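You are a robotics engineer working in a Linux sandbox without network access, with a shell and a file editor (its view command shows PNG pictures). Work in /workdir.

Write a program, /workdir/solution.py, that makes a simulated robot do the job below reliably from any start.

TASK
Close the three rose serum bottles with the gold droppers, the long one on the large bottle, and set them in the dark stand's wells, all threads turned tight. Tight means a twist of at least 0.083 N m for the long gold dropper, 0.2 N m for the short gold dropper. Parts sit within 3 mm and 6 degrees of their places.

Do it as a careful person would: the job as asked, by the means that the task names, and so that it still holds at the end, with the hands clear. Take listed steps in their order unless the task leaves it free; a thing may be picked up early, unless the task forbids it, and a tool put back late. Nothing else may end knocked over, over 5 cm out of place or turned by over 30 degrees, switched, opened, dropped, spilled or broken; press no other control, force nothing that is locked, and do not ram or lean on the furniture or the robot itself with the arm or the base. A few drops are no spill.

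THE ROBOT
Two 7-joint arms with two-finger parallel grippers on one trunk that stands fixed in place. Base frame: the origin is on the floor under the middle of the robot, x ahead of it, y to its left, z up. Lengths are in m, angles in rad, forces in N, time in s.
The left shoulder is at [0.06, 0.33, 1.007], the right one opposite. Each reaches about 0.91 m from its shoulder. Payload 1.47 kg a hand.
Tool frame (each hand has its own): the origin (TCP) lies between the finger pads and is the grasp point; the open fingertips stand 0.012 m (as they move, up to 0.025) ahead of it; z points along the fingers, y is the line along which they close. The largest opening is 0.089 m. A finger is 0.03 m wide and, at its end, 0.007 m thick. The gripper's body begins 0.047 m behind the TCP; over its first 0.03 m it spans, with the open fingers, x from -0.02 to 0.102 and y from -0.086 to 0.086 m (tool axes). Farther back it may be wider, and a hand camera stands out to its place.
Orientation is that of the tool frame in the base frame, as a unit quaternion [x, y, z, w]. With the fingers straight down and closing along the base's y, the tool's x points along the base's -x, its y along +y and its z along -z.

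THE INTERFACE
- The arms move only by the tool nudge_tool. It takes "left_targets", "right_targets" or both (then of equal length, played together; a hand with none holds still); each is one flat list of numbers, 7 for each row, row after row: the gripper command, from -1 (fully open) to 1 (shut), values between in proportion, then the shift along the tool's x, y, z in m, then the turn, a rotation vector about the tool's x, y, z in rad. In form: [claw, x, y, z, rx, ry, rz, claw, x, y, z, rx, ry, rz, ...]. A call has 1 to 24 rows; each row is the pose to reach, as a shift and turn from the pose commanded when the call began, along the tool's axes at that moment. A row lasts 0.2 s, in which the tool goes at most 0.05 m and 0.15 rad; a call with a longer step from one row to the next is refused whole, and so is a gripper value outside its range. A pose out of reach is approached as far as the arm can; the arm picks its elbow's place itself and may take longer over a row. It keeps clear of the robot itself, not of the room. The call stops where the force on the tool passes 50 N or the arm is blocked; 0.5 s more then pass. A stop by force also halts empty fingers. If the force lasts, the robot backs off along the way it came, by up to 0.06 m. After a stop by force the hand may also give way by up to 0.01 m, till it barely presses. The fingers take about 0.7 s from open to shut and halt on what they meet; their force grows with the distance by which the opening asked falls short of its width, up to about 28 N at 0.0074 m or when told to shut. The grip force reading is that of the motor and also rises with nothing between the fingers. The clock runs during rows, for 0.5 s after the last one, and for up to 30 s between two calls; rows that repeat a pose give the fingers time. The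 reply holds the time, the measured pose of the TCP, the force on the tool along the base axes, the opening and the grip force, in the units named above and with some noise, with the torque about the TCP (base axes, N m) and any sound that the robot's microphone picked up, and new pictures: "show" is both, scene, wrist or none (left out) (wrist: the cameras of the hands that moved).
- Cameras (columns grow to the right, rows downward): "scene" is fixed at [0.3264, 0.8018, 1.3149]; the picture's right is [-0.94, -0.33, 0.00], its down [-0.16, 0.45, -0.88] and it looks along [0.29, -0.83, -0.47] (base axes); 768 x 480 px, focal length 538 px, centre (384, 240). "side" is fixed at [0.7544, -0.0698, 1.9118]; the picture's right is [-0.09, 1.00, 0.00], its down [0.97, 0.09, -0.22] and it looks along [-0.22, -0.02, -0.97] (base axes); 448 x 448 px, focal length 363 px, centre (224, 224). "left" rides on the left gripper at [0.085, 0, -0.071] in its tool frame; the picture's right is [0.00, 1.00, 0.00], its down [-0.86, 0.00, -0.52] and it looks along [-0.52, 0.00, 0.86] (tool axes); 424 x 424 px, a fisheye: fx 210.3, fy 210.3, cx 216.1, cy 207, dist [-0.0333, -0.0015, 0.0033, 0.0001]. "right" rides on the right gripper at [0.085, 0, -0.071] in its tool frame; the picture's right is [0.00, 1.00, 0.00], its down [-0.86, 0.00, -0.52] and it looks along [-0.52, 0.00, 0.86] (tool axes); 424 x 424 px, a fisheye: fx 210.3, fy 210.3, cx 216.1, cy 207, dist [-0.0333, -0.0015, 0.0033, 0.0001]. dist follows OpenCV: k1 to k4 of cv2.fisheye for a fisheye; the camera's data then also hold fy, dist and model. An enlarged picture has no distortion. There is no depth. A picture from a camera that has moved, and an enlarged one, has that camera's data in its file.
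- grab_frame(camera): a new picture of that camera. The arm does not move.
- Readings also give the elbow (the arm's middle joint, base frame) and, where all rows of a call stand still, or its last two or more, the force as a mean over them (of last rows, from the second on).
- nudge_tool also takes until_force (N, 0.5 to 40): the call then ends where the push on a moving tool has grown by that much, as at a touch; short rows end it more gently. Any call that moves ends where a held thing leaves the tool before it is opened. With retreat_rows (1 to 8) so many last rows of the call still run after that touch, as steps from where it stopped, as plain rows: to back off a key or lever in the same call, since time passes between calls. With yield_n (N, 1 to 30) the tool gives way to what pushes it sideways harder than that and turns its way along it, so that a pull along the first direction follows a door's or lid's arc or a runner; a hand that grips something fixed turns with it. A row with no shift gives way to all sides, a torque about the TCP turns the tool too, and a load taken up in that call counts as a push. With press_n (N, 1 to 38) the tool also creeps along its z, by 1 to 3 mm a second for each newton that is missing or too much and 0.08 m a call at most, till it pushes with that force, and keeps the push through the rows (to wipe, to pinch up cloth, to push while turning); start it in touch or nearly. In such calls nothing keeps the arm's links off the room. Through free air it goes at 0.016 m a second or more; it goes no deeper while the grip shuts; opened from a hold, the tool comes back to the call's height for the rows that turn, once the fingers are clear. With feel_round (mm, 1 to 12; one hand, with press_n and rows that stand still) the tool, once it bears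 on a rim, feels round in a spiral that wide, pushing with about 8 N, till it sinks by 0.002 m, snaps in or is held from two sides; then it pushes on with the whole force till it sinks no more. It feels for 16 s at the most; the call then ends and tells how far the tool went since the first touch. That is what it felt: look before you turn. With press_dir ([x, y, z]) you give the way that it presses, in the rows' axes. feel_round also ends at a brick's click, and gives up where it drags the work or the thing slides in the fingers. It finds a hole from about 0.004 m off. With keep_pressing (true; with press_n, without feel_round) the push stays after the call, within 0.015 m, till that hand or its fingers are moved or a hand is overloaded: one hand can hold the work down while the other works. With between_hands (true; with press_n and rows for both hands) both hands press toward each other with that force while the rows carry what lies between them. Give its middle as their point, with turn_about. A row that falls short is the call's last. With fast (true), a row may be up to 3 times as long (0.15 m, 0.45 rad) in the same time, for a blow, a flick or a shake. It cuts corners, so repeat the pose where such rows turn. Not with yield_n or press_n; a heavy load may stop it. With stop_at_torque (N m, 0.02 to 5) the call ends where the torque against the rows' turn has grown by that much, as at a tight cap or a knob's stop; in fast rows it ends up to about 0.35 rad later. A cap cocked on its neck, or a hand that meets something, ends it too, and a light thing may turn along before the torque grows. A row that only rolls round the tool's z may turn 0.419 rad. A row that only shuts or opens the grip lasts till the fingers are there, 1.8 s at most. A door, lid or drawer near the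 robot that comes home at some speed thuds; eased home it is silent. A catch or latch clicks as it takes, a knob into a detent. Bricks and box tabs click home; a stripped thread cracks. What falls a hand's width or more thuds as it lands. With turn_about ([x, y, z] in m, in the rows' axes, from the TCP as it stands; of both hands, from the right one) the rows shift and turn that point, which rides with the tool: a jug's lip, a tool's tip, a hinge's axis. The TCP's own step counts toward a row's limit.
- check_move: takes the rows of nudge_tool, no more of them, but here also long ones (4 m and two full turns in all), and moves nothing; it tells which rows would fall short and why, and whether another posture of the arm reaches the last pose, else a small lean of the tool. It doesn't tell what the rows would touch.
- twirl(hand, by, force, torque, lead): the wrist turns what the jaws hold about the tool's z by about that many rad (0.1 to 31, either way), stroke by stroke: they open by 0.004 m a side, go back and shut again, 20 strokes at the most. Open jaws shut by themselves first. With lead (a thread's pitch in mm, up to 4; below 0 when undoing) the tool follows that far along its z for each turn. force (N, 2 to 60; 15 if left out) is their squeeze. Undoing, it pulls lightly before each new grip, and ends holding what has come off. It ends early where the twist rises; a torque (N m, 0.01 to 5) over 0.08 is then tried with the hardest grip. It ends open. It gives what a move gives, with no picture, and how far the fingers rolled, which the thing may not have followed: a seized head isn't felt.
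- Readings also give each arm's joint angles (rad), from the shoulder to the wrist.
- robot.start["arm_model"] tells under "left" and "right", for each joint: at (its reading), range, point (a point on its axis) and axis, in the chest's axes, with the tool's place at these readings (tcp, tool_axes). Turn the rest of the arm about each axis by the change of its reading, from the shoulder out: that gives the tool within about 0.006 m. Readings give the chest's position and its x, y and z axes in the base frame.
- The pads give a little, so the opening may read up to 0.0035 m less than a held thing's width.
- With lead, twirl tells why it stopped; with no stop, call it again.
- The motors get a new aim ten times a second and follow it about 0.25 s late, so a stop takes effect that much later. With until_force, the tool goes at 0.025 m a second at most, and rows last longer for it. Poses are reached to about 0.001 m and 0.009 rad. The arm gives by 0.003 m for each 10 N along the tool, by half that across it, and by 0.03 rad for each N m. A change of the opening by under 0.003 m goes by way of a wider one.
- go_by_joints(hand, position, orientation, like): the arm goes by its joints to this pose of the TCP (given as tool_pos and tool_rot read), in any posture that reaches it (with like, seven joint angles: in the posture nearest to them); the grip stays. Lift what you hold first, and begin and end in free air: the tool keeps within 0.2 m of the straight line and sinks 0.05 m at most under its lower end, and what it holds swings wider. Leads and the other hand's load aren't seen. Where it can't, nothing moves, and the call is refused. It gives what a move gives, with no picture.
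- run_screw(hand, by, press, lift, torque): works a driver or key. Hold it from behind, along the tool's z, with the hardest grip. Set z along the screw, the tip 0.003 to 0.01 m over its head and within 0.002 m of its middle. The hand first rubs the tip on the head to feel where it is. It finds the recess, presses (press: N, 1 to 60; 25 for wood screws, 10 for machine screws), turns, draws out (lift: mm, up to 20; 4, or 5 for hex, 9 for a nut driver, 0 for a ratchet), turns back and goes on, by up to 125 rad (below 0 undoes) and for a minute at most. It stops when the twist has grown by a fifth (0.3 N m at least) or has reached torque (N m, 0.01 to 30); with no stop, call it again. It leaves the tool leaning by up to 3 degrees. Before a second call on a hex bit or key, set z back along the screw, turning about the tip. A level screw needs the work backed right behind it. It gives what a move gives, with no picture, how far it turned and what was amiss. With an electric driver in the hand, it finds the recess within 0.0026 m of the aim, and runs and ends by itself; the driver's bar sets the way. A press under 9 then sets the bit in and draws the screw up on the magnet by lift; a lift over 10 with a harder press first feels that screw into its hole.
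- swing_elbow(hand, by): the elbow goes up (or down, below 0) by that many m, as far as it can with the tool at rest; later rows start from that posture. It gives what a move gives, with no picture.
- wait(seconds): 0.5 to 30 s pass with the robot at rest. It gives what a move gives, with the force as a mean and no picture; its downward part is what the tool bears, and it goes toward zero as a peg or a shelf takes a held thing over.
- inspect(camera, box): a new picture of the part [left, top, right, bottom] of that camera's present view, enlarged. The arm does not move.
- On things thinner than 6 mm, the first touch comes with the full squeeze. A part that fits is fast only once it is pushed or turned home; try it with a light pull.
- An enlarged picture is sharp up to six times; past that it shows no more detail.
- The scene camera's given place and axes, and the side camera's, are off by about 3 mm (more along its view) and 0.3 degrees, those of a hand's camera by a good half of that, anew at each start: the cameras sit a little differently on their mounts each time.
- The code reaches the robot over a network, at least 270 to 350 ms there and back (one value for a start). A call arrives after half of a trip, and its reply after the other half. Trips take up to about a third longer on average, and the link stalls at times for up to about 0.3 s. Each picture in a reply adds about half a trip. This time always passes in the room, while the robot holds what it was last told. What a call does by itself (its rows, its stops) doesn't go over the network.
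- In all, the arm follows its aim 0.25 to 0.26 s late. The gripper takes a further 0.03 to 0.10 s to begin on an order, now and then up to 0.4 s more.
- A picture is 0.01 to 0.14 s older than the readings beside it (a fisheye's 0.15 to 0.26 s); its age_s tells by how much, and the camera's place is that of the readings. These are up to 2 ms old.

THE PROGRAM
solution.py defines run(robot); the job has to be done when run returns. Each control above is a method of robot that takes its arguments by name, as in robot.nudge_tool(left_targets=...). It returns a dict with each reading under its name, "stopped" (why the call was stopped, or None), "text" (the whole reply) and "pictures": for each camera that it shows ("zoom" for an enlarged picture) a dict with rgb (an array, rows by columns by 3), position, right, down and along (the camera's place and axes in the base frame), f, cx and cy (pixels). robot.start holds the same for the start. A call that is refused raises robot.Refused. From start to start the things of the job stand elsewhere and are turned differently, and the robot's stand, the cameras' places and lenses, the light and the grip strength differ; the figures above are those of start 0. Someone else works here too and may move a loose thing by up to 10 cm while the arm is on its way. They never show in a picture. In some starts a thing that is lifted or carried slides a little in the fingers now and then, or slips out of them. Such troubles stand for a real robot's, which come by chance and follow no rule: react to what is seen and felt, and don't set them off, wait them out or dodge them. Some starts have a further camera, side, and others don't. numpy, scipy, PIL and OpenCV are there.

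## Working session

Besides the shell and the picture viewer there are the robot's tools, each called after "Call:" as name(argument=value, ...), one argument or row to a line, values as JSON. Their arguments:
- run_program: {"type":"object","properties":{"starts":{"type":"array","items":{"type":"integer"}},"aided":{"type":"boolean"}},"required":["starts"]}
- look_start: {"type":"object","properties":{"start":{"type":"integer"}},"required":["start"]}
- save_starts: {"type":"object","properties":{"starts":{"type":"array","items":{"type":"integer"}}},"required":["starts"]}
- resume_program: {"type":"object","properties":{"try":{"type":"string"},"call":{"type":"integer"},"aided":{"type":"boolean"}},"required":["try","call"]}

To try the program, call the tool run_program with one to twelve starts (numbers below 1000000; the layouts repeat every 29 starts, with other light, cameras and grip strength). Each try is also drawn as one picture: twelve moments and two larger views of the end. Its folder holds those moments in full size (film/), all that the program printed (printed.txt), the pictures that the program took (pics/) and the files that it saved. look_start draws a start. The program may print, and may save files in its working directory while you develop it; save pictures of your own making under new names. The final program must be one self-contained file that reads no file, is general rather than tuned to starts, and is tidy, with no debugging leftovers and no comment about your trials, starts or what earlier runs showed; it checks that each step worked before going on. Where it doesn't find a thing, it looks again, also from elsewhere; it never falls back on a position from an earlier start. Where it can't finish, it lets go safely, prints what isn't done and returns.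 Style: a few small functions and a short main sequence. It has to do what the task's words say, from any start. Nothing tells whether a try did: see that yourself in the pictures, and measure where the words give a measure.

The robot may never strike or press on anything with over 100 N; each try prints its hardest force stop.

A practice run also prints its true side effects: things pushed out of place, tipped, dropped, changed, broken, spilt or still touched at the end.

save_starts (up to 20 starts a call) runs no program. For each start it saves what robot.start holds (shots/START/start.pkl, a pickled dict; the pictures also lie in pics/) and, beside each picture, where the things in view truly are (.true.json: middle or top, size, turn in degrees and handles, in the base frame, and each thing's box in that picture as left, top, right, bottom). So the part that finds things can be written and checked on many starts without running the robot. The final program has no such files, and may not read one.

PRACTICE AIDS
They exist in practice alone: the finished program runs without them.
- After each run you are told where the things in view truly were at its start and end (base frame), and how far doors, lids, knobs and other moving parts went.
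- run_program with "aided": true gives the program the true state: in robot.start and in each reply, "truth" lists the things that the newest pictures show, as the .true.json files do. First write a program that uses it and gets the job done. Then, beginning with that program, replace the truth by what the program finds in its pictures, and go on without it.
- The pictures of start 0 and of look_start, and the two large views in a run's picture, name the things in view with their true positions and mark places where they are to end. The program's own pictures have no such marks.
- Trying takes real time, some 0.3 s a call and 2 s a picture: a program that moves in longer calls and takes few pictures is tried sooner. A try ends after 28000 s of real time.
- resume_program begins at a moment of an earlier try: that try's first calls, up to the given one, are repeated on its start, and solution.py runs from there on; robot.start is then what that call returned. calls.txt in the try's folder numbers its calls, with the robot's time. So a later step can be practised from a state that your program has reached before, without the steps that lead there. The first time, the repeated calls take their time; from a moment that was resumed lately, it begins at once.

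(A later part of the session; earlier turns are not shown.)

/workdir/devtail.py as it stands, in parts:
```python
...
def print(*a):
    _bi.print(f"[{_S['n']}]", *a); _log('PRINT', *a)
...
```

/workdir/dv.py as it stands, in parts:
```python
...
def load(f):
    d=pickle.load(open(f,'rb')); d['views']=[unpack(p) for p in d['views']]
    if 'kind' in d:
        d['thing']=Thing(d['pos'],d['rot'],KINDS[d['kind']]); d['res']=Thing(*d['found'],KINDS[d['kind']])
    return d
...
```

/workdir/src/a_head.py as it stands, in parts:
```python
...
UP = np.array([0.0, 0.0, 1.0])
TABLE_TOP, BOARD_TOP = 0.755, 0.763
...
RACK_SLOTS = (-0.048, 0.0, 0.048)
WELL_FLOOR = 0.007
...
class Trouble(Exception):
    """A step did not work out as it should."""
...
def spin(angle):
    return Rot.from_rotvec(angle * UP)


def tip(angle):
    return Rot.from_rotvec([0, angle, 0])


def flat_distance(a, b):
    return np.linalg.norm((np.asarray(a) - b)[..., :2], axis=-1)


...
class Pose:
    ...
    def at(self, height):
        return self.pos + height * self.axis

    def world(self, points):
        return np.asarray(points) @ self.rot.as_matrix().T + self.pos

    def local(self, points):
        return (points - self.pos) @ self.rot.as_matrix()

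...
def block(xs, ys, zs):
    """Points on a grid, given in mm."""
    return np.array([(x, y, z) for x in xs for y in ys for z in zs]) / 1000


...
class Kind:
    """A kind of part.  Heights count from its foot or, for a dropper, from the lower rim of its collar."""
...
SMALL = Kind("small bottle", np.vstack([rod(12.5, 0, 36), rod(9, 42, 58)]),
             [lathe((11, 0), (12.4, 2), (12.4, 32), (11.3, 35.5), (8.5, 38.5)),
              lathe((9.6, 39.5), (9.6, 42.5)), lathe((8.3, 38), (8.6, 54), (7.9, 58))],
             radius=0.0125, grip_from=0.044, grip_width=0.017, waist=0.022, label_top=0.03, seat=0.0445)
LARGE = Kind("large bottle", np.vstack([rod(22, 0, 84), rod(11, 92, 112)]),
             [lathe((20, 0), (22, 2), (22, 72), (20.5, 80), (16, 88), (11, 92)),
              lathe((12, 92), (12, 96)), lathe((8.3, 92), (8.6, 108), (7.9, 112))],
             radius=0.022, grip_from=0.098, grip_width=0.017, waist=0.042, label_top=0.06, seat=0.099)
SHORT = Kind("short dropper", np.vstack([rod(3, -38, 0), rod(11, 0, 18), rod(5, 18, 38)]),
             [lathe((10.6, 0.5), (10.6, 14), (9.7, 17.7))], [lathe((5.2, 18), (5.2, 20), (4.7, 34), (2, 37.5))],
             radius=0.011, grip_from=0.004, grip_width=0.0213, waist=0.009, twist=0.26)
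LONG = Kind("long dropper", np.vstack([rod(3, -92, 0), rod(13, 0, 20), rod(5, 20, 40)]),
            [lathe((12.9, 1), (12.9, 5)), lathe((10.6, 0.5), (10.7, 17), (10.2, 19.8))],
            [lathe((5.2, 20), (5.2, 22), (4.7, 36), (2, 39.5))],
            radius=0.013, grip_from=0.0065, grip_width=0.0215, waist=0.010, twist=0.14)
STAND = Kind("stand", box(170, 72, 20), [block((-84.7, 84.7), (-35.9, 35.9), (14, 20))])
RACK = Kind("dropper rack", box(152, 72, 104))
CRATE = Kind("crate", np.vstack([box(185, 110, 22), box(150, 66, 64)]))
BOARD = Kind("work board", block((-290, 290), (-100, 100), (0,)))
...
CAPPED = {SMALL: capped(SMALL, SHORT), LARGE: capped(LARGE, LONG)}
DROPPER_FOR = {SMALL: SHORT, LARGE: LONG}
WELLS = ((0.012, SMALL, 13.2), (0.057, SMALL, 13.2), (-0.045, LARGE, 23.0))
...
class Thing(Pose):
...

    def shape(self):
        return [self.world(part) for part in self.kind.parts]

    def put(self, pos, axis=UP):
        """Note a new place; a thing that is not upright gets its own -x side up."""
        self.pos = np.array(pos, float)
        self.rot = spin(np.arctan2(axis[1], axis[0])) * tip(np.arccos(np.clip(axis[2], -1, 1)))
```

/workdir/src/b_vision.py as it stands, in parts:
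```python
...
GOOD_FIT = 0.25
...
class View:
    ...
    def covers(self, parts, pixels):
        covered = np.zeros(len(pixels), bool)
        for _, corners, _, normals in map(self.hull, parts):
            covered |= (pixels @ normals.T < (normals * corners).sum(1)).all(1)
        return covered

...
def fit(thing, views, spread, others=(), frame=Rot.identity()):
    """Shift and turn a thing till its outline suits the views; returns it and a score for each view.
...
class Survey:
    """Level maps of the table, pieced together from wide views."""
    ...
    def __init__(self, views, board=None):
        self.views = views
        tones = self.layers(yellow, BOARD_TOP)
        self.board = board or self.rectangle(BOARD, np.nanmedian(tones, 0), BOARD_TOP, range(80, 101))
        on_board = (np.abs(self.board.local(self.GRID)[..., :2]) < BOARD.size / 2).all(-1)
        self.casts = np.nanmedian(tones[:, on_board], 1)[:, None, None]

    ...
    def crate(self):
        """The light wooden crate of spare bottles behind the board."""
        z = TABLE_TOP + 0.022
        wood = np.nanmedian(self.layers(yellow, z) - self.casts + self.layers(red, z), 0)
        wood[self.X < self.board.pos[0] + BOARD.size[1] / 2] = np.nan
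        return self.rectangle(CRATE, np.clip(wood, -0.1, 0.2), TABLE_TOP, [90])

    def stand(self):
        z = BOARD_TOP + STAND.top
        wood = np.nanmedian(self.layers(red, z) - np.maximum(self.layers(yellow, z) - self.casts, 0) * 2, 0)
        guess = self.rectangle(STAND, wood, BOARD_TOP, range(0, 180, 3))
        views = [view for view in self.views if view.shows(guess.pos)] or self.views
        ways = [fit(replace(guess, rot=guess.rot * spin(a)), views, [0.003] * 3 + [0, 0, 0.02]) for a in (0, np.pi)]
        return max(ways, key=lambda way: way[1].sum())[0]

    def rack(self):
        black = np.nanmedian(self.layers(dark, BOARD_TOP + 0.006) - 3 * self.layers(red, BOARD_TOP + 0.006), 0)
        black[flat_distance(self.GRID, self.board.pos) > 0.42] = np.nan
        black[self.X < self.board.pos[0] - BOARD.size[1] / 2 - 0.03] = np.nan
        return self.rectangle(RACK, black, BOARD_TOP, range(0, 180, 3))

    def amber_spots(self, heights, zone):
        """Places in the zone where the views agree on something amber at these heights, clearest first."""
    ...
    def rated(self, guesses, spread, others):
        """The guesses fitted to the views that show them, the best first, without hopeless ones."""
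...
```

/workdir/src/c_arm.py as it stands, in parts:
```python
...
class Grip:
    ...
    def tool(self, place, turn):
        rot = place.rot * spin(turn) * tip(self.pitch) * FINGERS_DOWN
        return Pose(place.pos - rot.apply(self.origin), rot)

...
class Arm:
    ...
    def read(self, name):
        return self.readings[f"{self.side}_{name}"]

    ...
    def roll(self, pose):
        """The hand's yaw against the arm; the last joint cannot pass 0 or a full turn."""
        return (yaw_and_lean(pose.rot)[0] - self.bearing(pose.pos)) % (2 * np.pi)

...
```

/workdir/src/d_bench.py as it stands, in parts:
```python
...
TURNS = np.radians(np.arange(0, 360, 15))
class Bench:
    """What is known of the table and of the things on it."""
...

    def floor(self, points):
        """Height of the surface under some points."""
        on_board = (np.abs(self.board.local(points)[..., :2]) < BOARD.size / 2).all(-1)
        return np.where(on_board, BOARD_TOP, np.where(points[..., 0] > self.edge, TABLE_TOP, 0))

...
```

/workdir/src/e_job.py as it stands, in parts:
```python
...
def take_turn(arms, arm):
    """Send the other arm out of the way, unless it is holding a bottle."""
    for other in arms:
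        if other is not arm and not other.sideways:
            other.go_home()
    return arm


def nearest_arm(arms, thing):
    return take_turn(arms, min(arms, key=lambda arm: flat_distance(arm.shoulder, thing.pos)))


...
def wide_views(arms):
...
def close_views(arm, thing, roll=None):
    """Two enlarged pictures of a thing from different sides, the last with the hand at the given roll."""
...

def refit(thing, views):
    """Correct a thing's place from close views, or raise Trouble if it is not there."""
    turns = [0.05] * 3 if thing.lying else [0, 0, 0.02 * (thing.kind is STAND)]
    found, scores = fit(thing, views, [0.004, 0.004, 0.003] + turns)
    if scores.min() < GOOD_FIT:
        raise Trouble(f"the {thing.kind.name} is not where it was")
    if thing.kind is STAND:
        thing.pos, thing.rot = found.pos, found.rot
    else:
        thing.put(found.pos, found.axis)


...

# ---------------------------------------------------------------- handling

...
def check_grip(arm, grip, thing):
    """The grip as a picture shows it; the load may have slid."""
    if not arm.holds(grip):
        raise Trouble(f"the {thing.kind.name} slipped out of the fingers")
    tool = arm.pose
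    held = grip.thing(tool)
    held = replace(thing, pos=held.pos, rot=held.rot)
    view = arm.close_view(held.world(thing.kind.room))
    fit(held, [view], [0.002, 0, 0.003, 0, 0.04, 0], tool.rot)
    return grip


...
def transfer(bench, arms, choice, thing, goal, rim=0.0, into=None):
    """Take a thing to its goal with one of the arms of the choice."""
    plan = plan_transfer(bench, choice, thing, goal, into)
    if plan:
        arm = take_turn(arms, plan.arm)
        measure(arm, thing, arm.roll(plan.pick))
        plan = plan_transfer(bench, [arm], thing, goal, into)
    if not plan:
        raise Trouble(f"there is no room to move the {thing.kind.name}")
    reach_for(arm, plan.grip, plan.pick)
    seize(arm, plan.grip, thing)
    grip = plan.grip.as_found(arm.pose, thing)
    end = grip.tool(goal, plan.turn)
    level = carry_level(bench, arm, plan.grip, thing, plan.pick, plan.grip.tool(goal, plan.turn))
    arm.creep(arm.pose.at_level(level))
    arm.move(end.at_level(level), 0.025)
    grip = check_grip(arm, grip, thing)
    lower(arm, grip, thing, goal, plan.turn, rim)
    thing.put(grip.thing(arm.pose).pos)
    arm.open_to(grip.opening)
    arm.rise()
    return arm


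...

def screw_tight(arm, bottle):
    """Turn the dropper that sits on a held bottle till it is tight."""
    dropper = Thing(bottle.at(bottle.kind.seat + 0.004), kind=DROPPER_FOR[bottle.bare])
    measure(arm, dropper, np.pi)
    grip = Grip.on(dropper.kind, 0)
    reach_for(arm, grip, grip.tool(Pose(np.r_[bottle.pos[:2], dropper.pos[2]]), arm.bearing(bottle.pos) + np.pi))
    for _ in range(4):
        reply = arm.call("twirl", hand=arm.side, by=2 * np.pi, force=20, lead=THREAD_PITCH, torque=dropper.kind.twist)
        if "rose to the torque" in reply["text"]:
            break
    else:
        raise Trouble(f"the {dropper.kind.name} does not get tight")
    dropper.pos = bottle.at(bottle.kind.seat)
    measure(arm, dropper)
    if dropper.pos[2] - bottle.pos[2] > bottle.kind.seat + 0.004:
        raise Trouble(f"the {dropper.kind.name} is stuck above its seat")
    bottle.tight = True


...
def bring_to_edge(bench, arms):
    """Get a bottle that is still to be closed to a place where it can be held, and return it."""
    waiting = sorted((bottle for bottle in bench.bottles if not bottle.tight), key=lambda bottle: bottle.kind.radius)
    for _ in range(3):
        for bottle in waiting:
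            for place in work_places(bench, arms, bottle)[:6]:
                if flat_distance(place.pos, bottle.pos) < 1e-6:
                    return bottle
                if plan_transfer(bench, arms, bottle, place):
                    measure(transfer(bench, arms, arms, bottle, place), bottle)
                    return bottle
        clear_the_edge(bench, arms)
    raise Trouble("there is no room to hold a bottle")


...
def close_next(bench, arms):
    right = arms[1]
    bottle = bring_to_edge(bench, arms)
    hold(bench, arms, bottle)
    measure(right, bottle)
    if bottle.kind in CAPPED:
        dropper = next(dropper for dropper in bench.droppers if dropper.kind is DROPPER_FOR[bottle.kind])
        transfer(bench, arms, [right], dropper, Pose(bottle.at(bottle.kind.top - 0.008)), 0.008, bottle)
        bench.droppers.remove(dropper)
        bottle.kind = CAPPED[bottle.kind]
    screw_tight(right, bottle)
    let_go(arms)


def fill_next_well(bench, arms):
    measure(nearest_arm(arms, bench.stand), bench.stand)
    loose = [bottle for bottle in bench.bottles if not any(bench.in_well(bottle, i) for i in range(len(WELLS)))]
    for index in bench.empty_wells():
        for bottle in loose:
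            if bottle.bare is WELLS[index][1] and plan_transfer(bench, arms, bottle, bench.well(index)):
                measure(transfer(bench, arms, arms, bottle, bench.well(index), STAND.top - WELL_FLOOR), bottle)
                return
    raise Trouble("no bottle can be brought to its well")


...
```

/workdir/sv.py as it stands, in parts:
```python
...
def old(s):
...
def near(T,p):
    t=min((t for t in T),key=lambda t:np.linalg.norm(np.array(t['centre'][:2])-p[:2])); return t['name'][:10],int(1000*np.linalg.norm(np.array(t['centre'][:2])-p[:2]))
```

```bash
cd /workdir && cat src/devtail.py devtail.py 2>/dev/null; cat src/aidtail.py aidtail.py 2>/dev/null; cat dv.py lg.sh sv.py simplan.py
```

```text
# ================================================================ development tracing
import pickle as _pk, time as _tm, traceback as _tb, builtins as _bi
np.set_printoptions(precision=4, suppress=True, linewidth=200)
_S = dict(n=0, truth={}, seen={}, k=0, log=None, time=0)
def _log(*a):
    _bi.print(*a, file=_S['log'], flush=True)
def print(*a):
    _bi.print(f"[{_S['n']}]", *a); _log('PRINT', *a)
_NAMES = ('small rose', 'large rose', 'short gold', 'long gold', 'dark wood', 'pipette h')
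def _true_pose(t):
    c = np.array(t['centre']); return c
def _note_truth(o):
    T = o.get('truth')
    if T is None: return
    T = T['things'] if isinstance(T, dict) else T
    _S['now'] = [t for t in T if t['name'].startswith(_NAMES)]
    _S['all'] = T
    for t in _S['now']:
        _S['seen'][(t['name'], tuple(t['centre']))] = t
class _Proxy:
    def __init__(s, r): s.r = r; s.start = r.start; s.Refused = r.Refused; s.last = dict(r.start); _note_truth(r.start)
    def __getattr__(s, name):
        def f(**k):
            try: o = getattr(s.r, name)(**k)
            except Exception as e:
                _log('REFUSED', name, str(e)[:300]); raise
            _S['n'] += 1; s.last.update(o); _S['last'] = s.last
            if o.get('pictures'): _note_truth(o)
            h = k.get('hand') or k.get('camera') or ('left' if 'left_targets' in k else 'right')
            if name in ('inspect', 'grab_frame'):
                _log(_S['n'], name, h); return o
            g = lambda x: o.get(h + '_' + x, s.last.get(h + '_' + x))
            rows = len(k.get(h + '_targets', [])) // 7
            ex = [l for l in o['text'].split('\n') if not l.startswith(('left', 'right', 'chest', 'time_s'))]
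            _log(_S['n'], f"t={o.get('time_s')}", name[:6], h[0], rows, {a: b for a, b in k.items() if a in ('until_force', 'by', 'torque', 'press_n')} or '', 'p', g('tool_pos'), 'F', g('contact_force'),
                 'T', g('wrist_torque'), 'w', g('gripper_width'), 'q', np.round(g('joint angles'), 1).tolist(), 'ez', g('elbow')[2], ex or '')
            return o
        return f
def _pack(v):
    lens = dict(v.lens); lens['rgb'] = cv2.imencode('.png', lens['rgb'])[1]
    return lens, v.tcp, v.tool.inv().apply(v.eye - v.tcp)
def _dump(name, obj):
    _S['k'] += 1; fn = f"d{_S['n']:03d}_{_S['k']:03d}_{name}.pkl"; _pk.dump(obj, open(fn, 'wb')); return fn
def _kname(k): return next(n for n, v in dict(SMALL=SMALL, LARGE=LARGE, SHORT=SHORT, LONG=LONG, STAND=STAND, RACK=RACK, CSMALL=CAPPED[SMALL], CLARGE=CAPPED[LARGE]).items() if v is k)
def _vs_truth(th):
    key = {'small bottle': 'small rose', 'large bottle': 'large rose', 'short dropper': 'short gold', 'long dropper': 'long gold', 'stand': 'dark wood'}[th.kind.name]
    mid = {'small rose': .029, 'large rose': .056, 'short gold': -.010, 'long gold': -.036, 'dark wood': .01}[key]
    c = th.at(mid); T = [t for t in _S.get('now', []) if t['name'].startswith(key)]
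    if not T: return ''
    t = min(T, key=lambda t: np.linalg.norm(c - t['centre']))
    return f"err {np.round((c - t['centre']) * 1000, 1)} true {t['centre']} tilt {t['tilt']} yaw {t['yaw']}"
_fit = fit
def fit(thing, views, spread, *a, **k):
    found, sc = _fit(thing, views, spread, *a, **k)
    if views[0].lens.get('model') != 'fisheye':
        fn = _dump('fit', dict(kind=_kname(thing.kind), pos=thing.pos, rot=thing.rot, views=[_pack(v) for v in views], spread=spread, found=(found.pos, found.rot), scores=sc, truth=_S.get('now')))
        _log('   FIT', _kname(thing.kind), found.pos, 'moved', np.round((found.pos - thing.pos) * 1000, 1), 'tilt %.1f' % np.degrees(found.tilt), 'sc', sc.round(2), _vs_truth(found), fn[:8])
    return found, sc
_wide = wide_views
def wide_views(*a, **k):
    _S['seen'] = {}; v = _wide(*a, **k); _dump('wide', dict(views=[_pack(x) for x in v], truth=list(_S['seen'].values()))); return v
_me = mount_error
def mount_error(views, o):
    e = _me(views, o); _dump('mount', dict(views=[_pack(x) for x in views], o=o)); _log('   MOUNT', e * 1000); return e
def _traced(name):
    f = globals()[name]
    def g(*a, **k):
        d = [f"{x.kind.name}@{x.pos}" if isinstance(x, Thing) else f"->{x.pos}" for x in a if isinstance(x, Pose)]
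        _log('>>', name, *d, f'cpu {_tm.process_time():.0f}')
        try: return f(*a, **k)
        except Trouble as e:
            _log('!!', name, e); raise
    globals()[name] = g
for _n in ('look_round', 'transfer', 'hold', 'screw_tight', 'let_go', 'lower', 'clear_the_edge', 'close_next', 'fill_next_well'): _traced(_n)
_run = run
def run(robot):
    _S['log'] = open('log.txt', 'w')
    try: _run(_Proxy(robot))
    except Exception:
        _log(_tb.format_exc()); _bi.print(_tb.format_exc()[-900:])
    _log('END cpu', _tm.process_time())
def find_parts(arms, bench, survey):
    _log('SURVEY board', bench.board.pos, 'edge', bench.edge, 'crate', bench.crate.pos, 'rack', bench.rack.pos, 'stand', bench.stand.pos)
    bench.droppers = [Thing(bench.rack.world([x, 0, RACK.top]), kind=SHORT if x else LONG) for x in RACK_SLOTS]
    bench.bottles = []
    for t in _S['seen'].values():
        if 'rose' in t['name']:
            th = Thing(np.r_[t['centre'][:2], t['foot_top_z'][0]], kind=SMALL if 'small' in t['name'] else LARGE)
            if t['tilt']:
                a = tip(np.radians(t['tilt'])).apply(UP); th.put(np.array(t['centre']) - .029 * a, a)
            bench.bottles.append(th)
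import sys,glob,pickle,time
exec(''.join(open(f).read() for f in sorted(glob.glob('/workdir/src/[a-z]_*.py'))))
warnings.simplefilter('ignore'); np.set_printoptions(precision=4,suppress=True,linewidth=180)
KINDS=dict(SMALL=SMALL,LARGE=LARGE,SHORT=SHORT,LONG=LONG,STAND=STAND,RACK=RACK,CSMALL=CAPPED[SMALL],CLARGE=CAPPED[LARGE])
def unpack(p):
    lens,tcp,m=p; lens=dict(lens); lens['rgb']=cv2.imdecode(lens['rgb'],1); return View(lens,tcp,m)
def load(f):
    d=pickle.load(open(f,'rb')); d['views']=[unpack(p) for p in d['views']]
    if 'kind' in d:
        d['thing']=Thing(d['pos'],d['rot'],KINDS[d['kind']]); d['res']=Thing(*d['found'],KINDS[d['kind']])
    return d
def draw(v,things=(),label='',size=424):
    im=v.lens['rgb'][:,:,::-1].copy(); s=size/im.shape[0]; im=cv2.resize(im,None,fx=s,fy=s,interpolation=cv2.INTER_AREA if s<1 else cv2.INTER_CUBIC)
    for th,c in zip(things,[(0,255,0),(255,0,255),(255,255,0),(0,0,255)]*5):
        for e in edges_of(th,v):
            for p in (v.project(e[1])+.5)*s-.5: cv2.circle(im,(int(round(p[0])),int(round(p[1]))),0 if size<400 else 1,c,-1)
    cv2.putText(im,label,(4,14),0,.45,(0,255,255),1); return im
def sheet(ims,cols,out='/workdir/v/m.png'):
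    rows=[np.hstack(ims[i:i+cols]) for i in range(0,len(ims),cols)]; W=max(r.shape[1] for r in rows)
    cv2.imwrite(out,np.vstack([np.pad(r,((0,0),(0,W-r.shape[1]),(0,0))) for r in rows]))
if __name__=='__main__':
    cols,size=int(sys.argv[1]),int(sys.argv[2]); ims=[]
    for a in sys.argv[3:]:
        plain=a.endswith('!'); r,n=a.rstrip('!').split(':')
        for f in sorted(glob.glob(f'/workdir/runs/{r}/d{n}*.pkl')):
            d=load(f)
            ims+=[draw(v,[d['res']] if 'res' in d and not plain else [],f"{r[-7:]} {f.split('/')[-1][:4]} {d.get('kind','')}",size) for v in d['views']]
    sheet(ims,cols)
#!/bin/bash
# lg.sh run from to : compact log
awk -v a=$2 -v b=${3:-9999} '{ if ($1 ~ /^[0-9]+$/) n=$1; if (n>=a && n<=b) print }' /workdir/runs/$1/log.txt | grep -v -E '^[0-9]+ (inspect|grab_frame)' | sed -E "s/nudge_ //; s/\{'until_force': ([0-9]+)\}/u\1/; s/: the force on the tool changed by as much.*//; s/, /,/g; s/ T \[[^]]*\]//" | cut -c1-${W:-175}
from dv import *
def old(s):
    def ld(f,m=None):
        p,d=pickle.load(open(f,'rb'))
        h=min(('left','right'),key=lambda h:np.linalg.norm(p['position']-d[h+'_tool_pos']))
        return View(p,np.array(d[h+'_tool_pos']),CAMERA_MOUNT+(m[h] if m else 0)),d['truth']
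    m={h:mount_error([ld(f'runs/006_start{s}/fin_{h}89_{k}.pkl')[0] for k in(0,2)],0.0888) for h in ('left','right')}
    L=[ld(f,m) for f in sorted(glob.glob(f'runs/006_start{s}/ov_*.pkl'))]
    T={(t['name'],tuple(t['centre'])):t for _,tt in L for t in (tt['things'] if isinstance(tt,dict) else tt) if 'centre' in t}
    return dict(views=[v for v,_ in L],truth=list(T.values()))
def near(T,p):
    t=min((t for t in T),key=lambda t:np.linalg.norm(np.array(t['centre'][:2])-p[:2])); return t['name'][:10],int(1000*np.linalg.norm(np.array(t['centre'][:2])-p[:2]))
import sys,glob,json,time,types
exec(''.join(open(f).read() for f in sorted(glob.glob('src/[a-d]_*.py'))))
def truth(s):
    seen={}
    for f in glob.glob(f'shots/{s}/pics/*.true.json'):
        for t in json.load(open(f))['things']: seen[(t['name'],tuple(t.get('centre',t.get('top',[]))))]=t
    return list(seen.values())
def build(s):
    T=truth(s); g=lambda n:[t for t in T if t['name'].startswith(n)]
    lo=g('long')[0]; rp=np.r_[lo['centre'][:2],BOARD_TOP]; rr=spin(np.radians(lo['yaw']+180))
    board=Thing(rp-rr.apply([-.2,-.035,0]),rr,BOARD); edge=board.pos[0]-.1-.04
    sv=types.SimpleNamespace(board=board,table_edge=lambda:edge,crate=lambda:Thing(np.array([edge+.325,board.pos[1]+.18,TABLE_TOP]),spin(np.pi/2),CRATE))
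    b=Bench(sv); st=g('dark')[0]
    b.stand=Thing(np.r_[st['centre'][:2],st['foot_top_z'][0]],spin(np.radians(st['yaw'])),STAND); b.rack=Thing(rp,rr,RACK)
    b.droppers=[Thing(b.rack.world([x,0,RACK.top]),kind=SHORT if x else LONG) for x in RACK_SLOTS]
    for t in g('small rose')+g('large rose'):
        th=Thing(np.r_[t['centre'][:2],t['foot_top_z'][0]],kind=SMALL if 'small' in t['name'] else LARGE)
        if t['tilt']:
            a=tip(np.radians(t['tilt'])).apply(UP); th.put(np.array(t['centre'])-.029*a,a); b.crate.pos[0]=th.pos[0]+.097; sv.crate=lambda:b.crate; b2=Bench(sv); b.fixed=b2.fixed
        b.bottles.append(th)
    return b
rob=types.SimpleNamespace(start={'pictures':{'left':0,'right':0}})
arms=[Arm(rob,h,{}) for h in('left','right')]
def P(p): return f"{p.arm.side[0]}{np.degrees(p.grip.pitch):.0f}" if p else 'NONE'
def sim(b):
    o=''
    for it in range(8):
        todo=[x for x in b.bottles if not x.tight]
        if not todo: break
        for x in todo:
            pl=None
            for place in work_places(b,arms,x)[:8]:
                pl='stay' if flat_distance(place.pos,x.pos)<1e-6 else plan_transfer(b,arms,x,place)
                if pl: break
            if pl: break
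        if not pl:
            o+=' PARK'
            x=min([x for x in b.bottles if x.pos[0]<b.board.pos[0]-.035] or b.bottles,key=lambda x:abs(x.pos[1]))
            for place in parking_places(b,arms,x)[:8]:
                if plan_transfer(b,arms,x,place): x.put(place.pos); break
            else: return o+' FAIL'
            continue
        o+=f" {x.kind.name[0]}:{pl if pl=='stay' else P(pl)}@{place.pos[1]:.2f}/{plan_hold(b,arms,x,place)[0]*1000:.0f}"
        x.put(place.pos)
        d=next(d for d in b.droppers if d.kind is DROPPER_FOR[x.kind])
        o+=' d'+P(plan_transfer(b,arms[1:],d,Pose(x.at(x.kind.seat+.005)),x))
        b.droppers.remove(d); x.kind=CAPPED[x.kind]; x.tight=True
    left=list(b.bottles)
    for i,w in enumerate(WELLS):
        x=next(x for x in left if x.bare is w[1]); left.remove(x)
        o+=' w'+P(plan_transfer(b,arms,x,b.well(i))); x.put(b.well(i).pos)
    return o
if __name__=='__main__':
    for s in range(int(sys.argv[1]),int(sys.argv[2])):
        t=time.time(); print(s,sim(build(s)),f'{time.time()-t:.0f}s',flush=True)
```

```bash
cd /workdir && python - <<'EOF'
import re
p='src/e_job.py'; s=open(p).read()
a=s.index('def refit(thing, views):'); b=s.index('# ---------------------------------------------------------------- handling')
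new='''def identify(bench, guess, views, kinds):
    """The one of these kinds that close views show at about the guessed place, or None."""
    turns = [0.05] * 3 if guess.lying else [0, 0, 0.02 * (guess.kind is STAND)]
    others = [thing for thing in bench.bottles + bench.droppers if thing is not guess]
    fits = [fit(replace(guess, kind=kind), views, [0.004, 0.004, 0.003] + turns, others) for kind in kinds]
    found, scores = max(fits, key=lambda pair: pair[1].mean())
    if found.kind is not STAND:
        found.put(found.pos, found.axis)
    return found if scores.min() > GOOD_FIT else None


def measure(bench, arm, thing, roll=None):
    """Correct a thing's place from close by."""
    found = identify(bench, thing, close_views(arm, thing, roll), [thing.kind])
    if not found:
        raise Trouble(f"the {thing.kind.name} is not where it was")
    thing.pos, thing.rot = found.pos, found.rot


def guesses(bench, survey, kinds, lying):
    """Things of these kinds that the wide views may show, the likeliest first."""
    known = bench.bottles + bench.droppers
    zone = ~bench.crate.covers(survey.GRID) & (survey.X > bench.edge) & (survey.X < bench.crate.pos[0] - 0.04)
    for thing in known:
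        zone &= flat_distance(survey.GRID, thing.at(thing.kind.waist)) > thing.kind.radius + 0.008
    options = []
    for spot in survey.amber_spots(BOARD_TOP + np.array([0.006, 0.013, 0.02] if lying else [0.029, 0.039, 0.049]), zone)[:8]:
        floor = bench.floor(spot) + WELL_FLOOR * bench.stand.covers(spot)
        for kind in kinds:
            for rot in [spin(heading) * tip(1.45) for heading in TURNS[::3]] if lying else [Rot.identity()]:
                foot = kind.radius * UP - kind.waist * rot.apply(UP) if lying else 0
                options.append(Thing(spot + floor * UP + foot, rot, kind))
    return survey.rated(options, [0.005, 0.007, 0.007, 0.15, 0.12, 0] if lying else [0.008, 0.008, 0.003, 0, 0, 0], known)


def search(arms, bench, survey, lying):
    """Check the guesses for what is still missing from close by."""
    tried = []
    for guess in guesses(bench, survey, set(bench.missing(lying)), lying):
        middle = guess.at(guess.kind.waist)
        if guess.kind in bench.missing(lying) and all(flat_distance(middle, place) > 0.02 for place in tried) and len(tried) < 5:
            tried.append(middle)
            guess.put(guess.pos, guess.axis)
            kinds = [guess.kind, CAPPED[guess.kind]] if guess.kind in CAPPED else [guess.kind]
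            views = close_views(nearest_arm(arms, guess), replace(guess, kind=kinds[-1]))
            bench.add(identify(bench, guess, views, kinds))


def look_at_rack(arms, bench):
    slots = [Thing(bench.rack.world([x, 0, RACK.top]), kind=SHORT) for x in RACK_SLOTS]
    views = close_views(take_turn(arms, arms[1]), replace(bench.rack, kind=RACK_LOAD))
    for slot in slots:
        bench.add(identify(bench, slot, views, [SHORT, LONG]))


def look_round(arms, bench):
    """Find everything anew."""
    survey = Survey(wide_views(arms), bench and bench.board)
    bench = bench or Bench(survey)
    bench.stand, bench.rack, bench.bottles, bench.droppers = survey.stand(), survey.rack(), [], []
    look_at_rack(arms, bench)
    for lying in (False, True):
        if bench.missing(lying):
            search(arms, bench, survey, lying)
    return bench


'''
s=s[:a]+new+s[b:]
s=s.replace('measure(arm, thing, arm.roll(plan.pick))','measure(bench, arm, thing, arm.roll(plan.pick))')
s=s.replace('[0.002, 0, 0.003, 0, 0.04, 0], tool.rot)','[0.002, 0, 0.003, 0, 0.04, 0], frame=tool.rot)')
s=s.replace('def screw_tight(arm, bottle):','def screw_tight(bench, arm, bottle):').replace('screw_tight(right, bottle)','screw_tight(bench, right, bottle)')
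s=s.replace('measure(arm, dropper','measure(bench, arm, dropper').replace('measure(transfer(','measure(bench, transfer(').replace('measure(right, bottle)','measure(bench, right, bottle)').replace('measure(nearest_arm','measure(bench, nearest_arm')
open(p,'w').write(s)

p='src/a_head.py'; s=open(p).read()
s=s.replace('''CRATE = Kind(''','''RACK_LOAD = replace(RACK, parts=[block((-62, 62), (-14, 14), (104, 135))])
CRATE = Kind(''')
s=s.replace('''    def shape(self):
''','''    def covers(self, points):
        """Whether points lie over its footprint."""
        return (np.abs(self.local(points)[..., :2]) < self.kind.size / 2).all(-1)

    def shape(self):
''')
open(p,'w').write(s)

p='src/b_vision.py'; s=open(p).read()
s=s.replace('''        on_board = (np.abs(self.board.local(self.GRID)[..., :2]) < BOARD.size / 2).all(-1)
        self.casts = np.nanmedian(tones[:, on_board], 1)[:, None, None]''','''        self.casts = np.nanmedian(tones[:, self.board.covers(self.GRID)], 1)[:, None, None]''')
open(p,'w').write(s)

p='src/d_bench.py'; s=open(p).read()
s=s.replace('''        on_board = (np.abs(self.board.local(points)[..., :2]) < BOARD.size / 2).all(-1)
        return np.where(on_board, BOARD_TOP,''','''        return np.where(self.board.covers(points), BOARD_TOP,''')
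s=s.replace('''    def floor(self, points):''','''    def missing(self, with_droppers=True):
        """The kinds of the parts that have not been found."""
        wanted = [kind for _, kind, _ in WELLS]
        wanted += [DROPPER_FOR[kind] for kind in wanted if with_droppers]
        capped = [DROPPER_FOR[bottle.bare] for bottle in self.bottles if bottle.kind is not bottle.bare]
        for kind in capped + [thing.bare for thing in self.bottles + self.droppers]:
            if kind in wanted:
                wanted.remove(kind)
        return wanted

    def add(self, thing):
        if thing:
            (self.bottles if thing.bare in CAPPED else self.droppers).append(thing)

    def floor(self, points):''')
open(p,'w').write(s)
EOF
ls runs; ls runs/009_start1 | head -70; cat show_truth.py; python show_truth.py 0 29 | cut -c1-200 | head -70
```

```text
003_start1
004_start1
005_start1
006_start0
006_start15
006_start23
006_start8
007_start1
007_start4
008_start1
008_start4
009_start1
009_start4
calls.txt
d009_001_mount.pkl
d017_002_mount.pkl
d042_003_wide.pkl
d050_004_fit.pkl
d060_005_fit.pkl
d068_006_fit.pkl
d081_007_fit.pkl
d085_008_fit.pkl
d092_009_fit.pkl
d102_010_fit.pkl
d115_011_fit.pkl
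d125_012_fit.pkl
d134_013_fit.pkl
d143_014_fit.pkl
d154_015_fit.pkl
d158_016_fit.pkl
d167_017_fit.pkl
d179_018_fit.pkl
d192_019_fit.pkl
d202_020_fit.pkl
d211_021_fit.pkl
d222_022_fit.pkl
d235_023_fit.pkl
d239_024_fit.pkl
d249_025_fit.pkl
d264_026_fit.pkl
d275_027_fit.pkl
d285_028_fit.pkl
d289_029_fit.pkl
d298_030_fit.pkl
d308_031_fit.pkl
d312_032_fit.pkl
d316_033_fit.pkl
d326_034_fit.pkl
d335_035_fit.pkl
d339_036_fit.pkl
film
film.png
log.txt
pics
printed.txt
solution.py
import json,glob,pickle,sys
for s in range(int(sys.argv[1]),int(sys.argv[2])):
    d=pickle.load(open(f'shots/{s}/start.pkl','rb'))
    seen={}
    for f in glob.glob(f'shots/{s}/pics/*.true.json'):
        for t in json.load(open(f))['things']:
            seen[(t['name'],tuple(t.get('centre',t.get('top',[]))))]=t
    o=f"{s} c{len(d['pictures'])}"
    for k,t in sorted(seen.items()):
        n=t['name']
        if n[:5] in('dark ','large','long ','cream') or n.startswith('small rose'):
            c=t['centre']
            o+=f" {n[:2]}({c[0]*1000:.0f},{c[1]*1000:.0f}"+(f",{t['yaw']:.0f}°" if n[:2] in('da','lo') else '')+(f" z{t['foot_top_z'][0]}" if t['foot_top_z'][0]!=0.763 and n[:2] not in ('lo','cr') else '')+(f" TILT{t['tilt']}" if t['tilt'] else '')+")"
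    print(o)
0 c4 da(682,311,-95°) la(581,7) lo(710,-167,-91°) sm(546,225 z0.755) sm(594,199)
1 c4 cr(615,59) da(653,86,-42°) la(664,322) lo(661,-139,-87°) sm(531,-25) sm(609,-35)
2 c4 da(662,-75,-179°) la(753,175) lo(710,-235,-90°) sm(608,70) sm(686,180)
3 c4 cr(553,83) da(536,157,-142°) la(508,339) lo(586,-118,-91°) sm(495,35) sm(630,354)
4 c4 cr(567,-19) da(584,-36,73°) la(497,32) lo(593,-220,-93°) sm(610,248) sm(639,162)
5 c4 cr(602,-85) da(628,-80,98°) la(593,143) lo(634,-286,-91°) sm(540,-96) sm(676,235 z0.755)
6 c4 cr(607,129) da(586,179,117°) la(669,315) lo(650,-70,-88°) sm(562,50) sm(614,395)
7 c4 cr(604,137) da(551,-76,90°) la(696,322) lo(642,-63,-89°) sm(512,347) sm(670,105)
8 c4 da(609,169,111°) la(563,323) lo(693,-104,-90°) sm(618,-63) sm(785,222 z0.751 TILT67)
9 c4 da(695,55,-171°) la(754,193) lo(691,-177,-93°) sm(587,-59) sm(772,249)
10 c4 cr(657,54) da(728,84,-101°) la(581,298) lo(700,-145,-88°) sm(637,72) sm(643,144)
11 c4 cr(525,-53) da(471,-128,90°) la(476,15) lo(560,-253,-90°) sm(488,79) sm(546,137)
12 c4 da(692,134,-96°) la(598,150) lo(700,-116,-92°) sm(591,-79) sm(709,335)
13 c4 cr(568,106) da(542,97,94°) la(487,359) lo(592,-96,-93°) sm(576,283) sm(668,252)
14 c4 cr(660,-34) da(592,152,-101°) la(682,147) lo(692,-235,-91°) sm(672,234) sm(720,86)
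15 c4 da(668,-28,-5°) la(679,64) lo(700,-250,-90°) sm(622,207) sm(781,178 z0.755)
16 c4 cr(609,89) da(638,56,151°) la(616,267) lo(641,-112,-91°) sm(578,342) sm(590,158)
17 c4 cr(568,9) da(516,193,-95°) la(519,-5) lo(595,-192,-92°) sm(539,64) sm(624,265)
18 c4 da(675,120,3°) la(666,214) lo(715,-116,-89°) sm(615,36) sm(732,228)
19 c4 cr(613,43) da(645,-317,6° z0.755) la(601,329) lo(651,-157,-89°) sm(516,95) sm(584,-24)
20 c4 cr(555,96) da(601,349,-49°) la(477,68) lo(590,-104,-90°) sm(522,-52) sm(532,175)
21 c4 da(592,-220,-83°) la(738,64) lo(710,-261,-90°) sm(575,-28) sm(578,198)
22 c4 cr(629,39) da(679,35,-89°) la(710,206) lo(668,-160,-89°) sm(563,-153) sm(613,58)
23 c4 cr(570,72) da(571,121,144°) la(546,327) lo(607,-127,-89°) sm(641,342) sm(694,283 z0.749 TILT59)
24 c4 cr(663,-21) da(705,42,48°) la(634,214) lo(706,-219,-88°) sm(556,229) sm(627,-147)
25 c4 da(613,67,163°) la(648,279) lo(645,-113,-93°) sm(542,341) sm(544,203)
26 c4 cr(619,-54) da(669,-57,-88°) la(682,97) lo(661,-253,-88°) sm(570,-103) sm(573,-12)
27 c4 da(657,263,105°) la(590,406) lo(649,6,-89°) sm(517,194) sm(575,157)
28 c4 cr(535,190) da(585,185,-90°) la(511,240) lo(571,-10,-90°) sm(450,285) sm(567,355)
```

```bash
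cd /workdir && cat > t.py <<'EOF'
from sv import *
import resource
for name,d in [('1',load(glob.glob('runs/009_start1/*wide.pkl')[0])),('4',load(glob.glob('runs/009_start4/*wide.pkl')[0])),('8',old(8)),('23',old(23))]:
    t=time.time(); s=Survey(d['views']); b=Bench(s); b.stand,b.rack=s.stand(),s.rack(); T=[t for t in d['truth'] if 'centre' in t]
    print(name,'edge',b.edge,'crate',b.crate.pos,'rack',b.rack.pos,'t',time.time()-t)
    G=guesses(b,s,{SMALL,LARGE},False)
    for g in G: print('  ',g.kind.name,g.pos,near(T,g.pos))
    print('t',time.time()-t)
    if name in('8','23'):
        for g in G[:2]: b.add(g)
        for g in guesses(b,s,{SMALL},True)[:5]: print('  lying',g.kind.name,g.at(.029),g.axis,near(T,g.at(.029)))
        print('t',time.time()-t)
print(resource.getrusage(0).ru_maxrss/1000,'MB')
EOF
python t.py
cat > t.py <<'EOF'
from sv import *
for f in sorted(glob.glob('runs/009_start*/*fit.pkl')):
    d=load(f)
    if d['kind'] in('SHORT','LONG') and len(d['views'])==2 and d['pos'][2]<.866 and d['pos'][0]<.56:
        th=d['thing']; k=SMALL if d['kind']=='SHORT' else LARGE
        bot=Thing(np.r_[th.pos[:2],BOARD_TOP],kind=k)
        r=fit(th,d['views'],[.004,.004,.003,0,0,0],[bot]); r2=fit(replace(bot,kind=CAPPED[k],pos=th.pos-k.seat*UP),d['views'],[.004,.004,.003,0,0,0])
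        print(f[5:20],d['kind'],d['scores'].round(2),(d['res'].pos[2]-BOARD_TOP-k.seat).round(4),'| with',r[1].round(2),(r[0].pos[2]-BOARD_TOP-k.seat).round(4),'| capped',r2[1].round(2),(r2[0].pos[2]-BOARD_TOP).round(4))
EOF
python t.py
```

```text
1 edge 0.48000000000000015 crate [0.806 0.202 0.755] rack [ 0.662 -0.138  0.763] t 14.153175592422485
   large bottle [0.6633 0.3223 0.7613] ('large rose', 0)
   small bottle [ 0.5319 -0.0241  0.7596] ('small rose', 1)
   small bottle [ 0.6089 -0.0346  0.7618] ('small rose', 0)
   small bottle [0.6691 0.3413 0.7663] ('large rose', 20)
t 17.700047492980957
4 edge 0.4300000000000001 crate [0.758 0.2   0.755] rack [ 0.594 -0.218  0.763] t 11.362988471984863
   large bottle [0.4968 0.0323 0.7615] ('large rose', 0)
   small bottle [0.6092 0.2473 0.7613] ('small rose', 1)
   small bottle [0.639  0.162  0.7617] ('small rose', 0)
   small bottle [0.4995 0.0176 0.7738] ('large rose', 14)
t 14.456201076507568
8 edge 0.5300000000000002 crate [0.848 0.302 0.755] rack [ 0.692 -0.104  0.763] t 7.5617523193359375
   large bottle [0.5626 0.3223 0.7609] ('large rose', 0)
   small bottle [ 0.6189 -0.0627  0.7613] ('small rose', 0)
   small bottle [0.5532 0.3196 0.7648] ('large rose', 10)
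t 9.983788251876831
t 11.505435228347778
23 edge 0.4300000000000001 crate [0.75  0.248 0.755] rack [ 0.606 -0.126  0.763] t 7.744789361953735
   small bottle [0.6411 0.3414 0.7601] ('small rose', 0)
   large bottle [0.5465 0.3271 0.7603] ('large rose', 0)
   small bottle [0.5413 0.3511 0.7635] ('large rose', 24)
t 9.665701389312744
  lying small bottle [0.6935 0.2825 0.7772] [ 0.8621 -0.0074  0.5067] ('small rose', 0)
  lying small bottle [0.6923 0.287  0.769 ] [-0.8531 -0.4164  0.3143] ('small rose', 4)
  lying small bottle [0.6926 0.2881 0.7671] [-0.8346 -0.4361  0.3367] ('small rose', 5)
  lying small bottle [0.6934 0.2824 0.7766] [ 0.8588 -0.1549  0.4882] ('small rose', 0)
  lying small bottle [0.6929 0.283  0.7775] [0.9001 0.1845 0.3947] ('small rose', 1)
t 13.785262823104858
491.584 MB
009_start1/d102 SHORT [0.33 0.39] 0.0052 | with [0.52 0.56] 0.0058 | capped [0.47 0.52] 0.0049
009_start1/d115 SHORT [0.41 0.34] -0.0002 | with [0.57 0.51] 0.0001 | capped [0.53 0.44] -0.0012
009_start1/d179 SHORT [0.34 0.36] 0.0048 | with [0.5  0.57] 0.0058 | capped [0.46 0.51] 0.0047
009_start1/d192 SHORT [0.43 0.34] 0.0012 | with [0.6  0.54] 0.0012 | capped [0.56 0.45] 0.0003
009_start1/d264 LONG [0.43 0.42] 0.0047 | with [0.5  0.53] 0.0053 | capped [0.39 0.45] 0.0047
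009_start1/d275 LONG [0.35 0.37] 0.0002 | with [0.54 0.54] 0.0005 | capped [0.43 0.43] 0.0001
009_start4/d104 SHORT [0.31 0.31] 0.0041 | with [0.51 0.53] 0.005 | capped [0.45 0.46] 0.0036
009_start4/d114 SHORT [0.42 0.3 ] -0.0 | with [0.59 0.52] 0.0003 | capped [0.54 0.44] -0.0006
009_start4/d185 SHORT [0.32 0.27] 0.0033 | with [0.51 0.5 ] 0.0054 | capped [0.46 0.43] 0.0044
009_start4/d196 SHORT [0.29 0.37] 0.0015 | with [0.46 0.56] 0.0015 | capped [0.46 0.51] 0.0005
009_start4/d239 LONG [0.37 0.35] 0.004 | with [0.48 0.52] 0.0055 | capped [0.39 0.45] 0.0045
009_start4/d251 LONG [0.35 0.39] -0.0003 | with [0.5  0.52] 0.0 | capped [0.33 0.43] -0.0003
```

```bash
cd /workdir && cat > t.py <<'EOF'
from sv import *
import resource
M=lambda s:print(s,resource.getrusage(0).ru_maxrss//1000,'MB',round(time.process_time(),1))
M('import')
d=load(glob.glob('runs/009_start1/*wide.pkl')[0]); M('load')
s=Survey(d['views']); M('survey'); b=Bench(s); M('bench'); b.stand,b.rack=s.stand(),s.rack(); M('stand')
G=guesses(b,s,{SMALL,LARGE},False); M('guess')
import simplan
EOF
python t.py; free -m; nproc
```

```text
import 93 MB 1.0
load 126 MB 1.1
survey 182 MB 3.2
bench 201 MB 6.6
stand 224 MB 13.5
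guess 226 MB 16.7
               total        used        free      shared  buff/cache   available
Mem:            3987         380        3463          13         362        3606
Swap:              0           0           0
2
```

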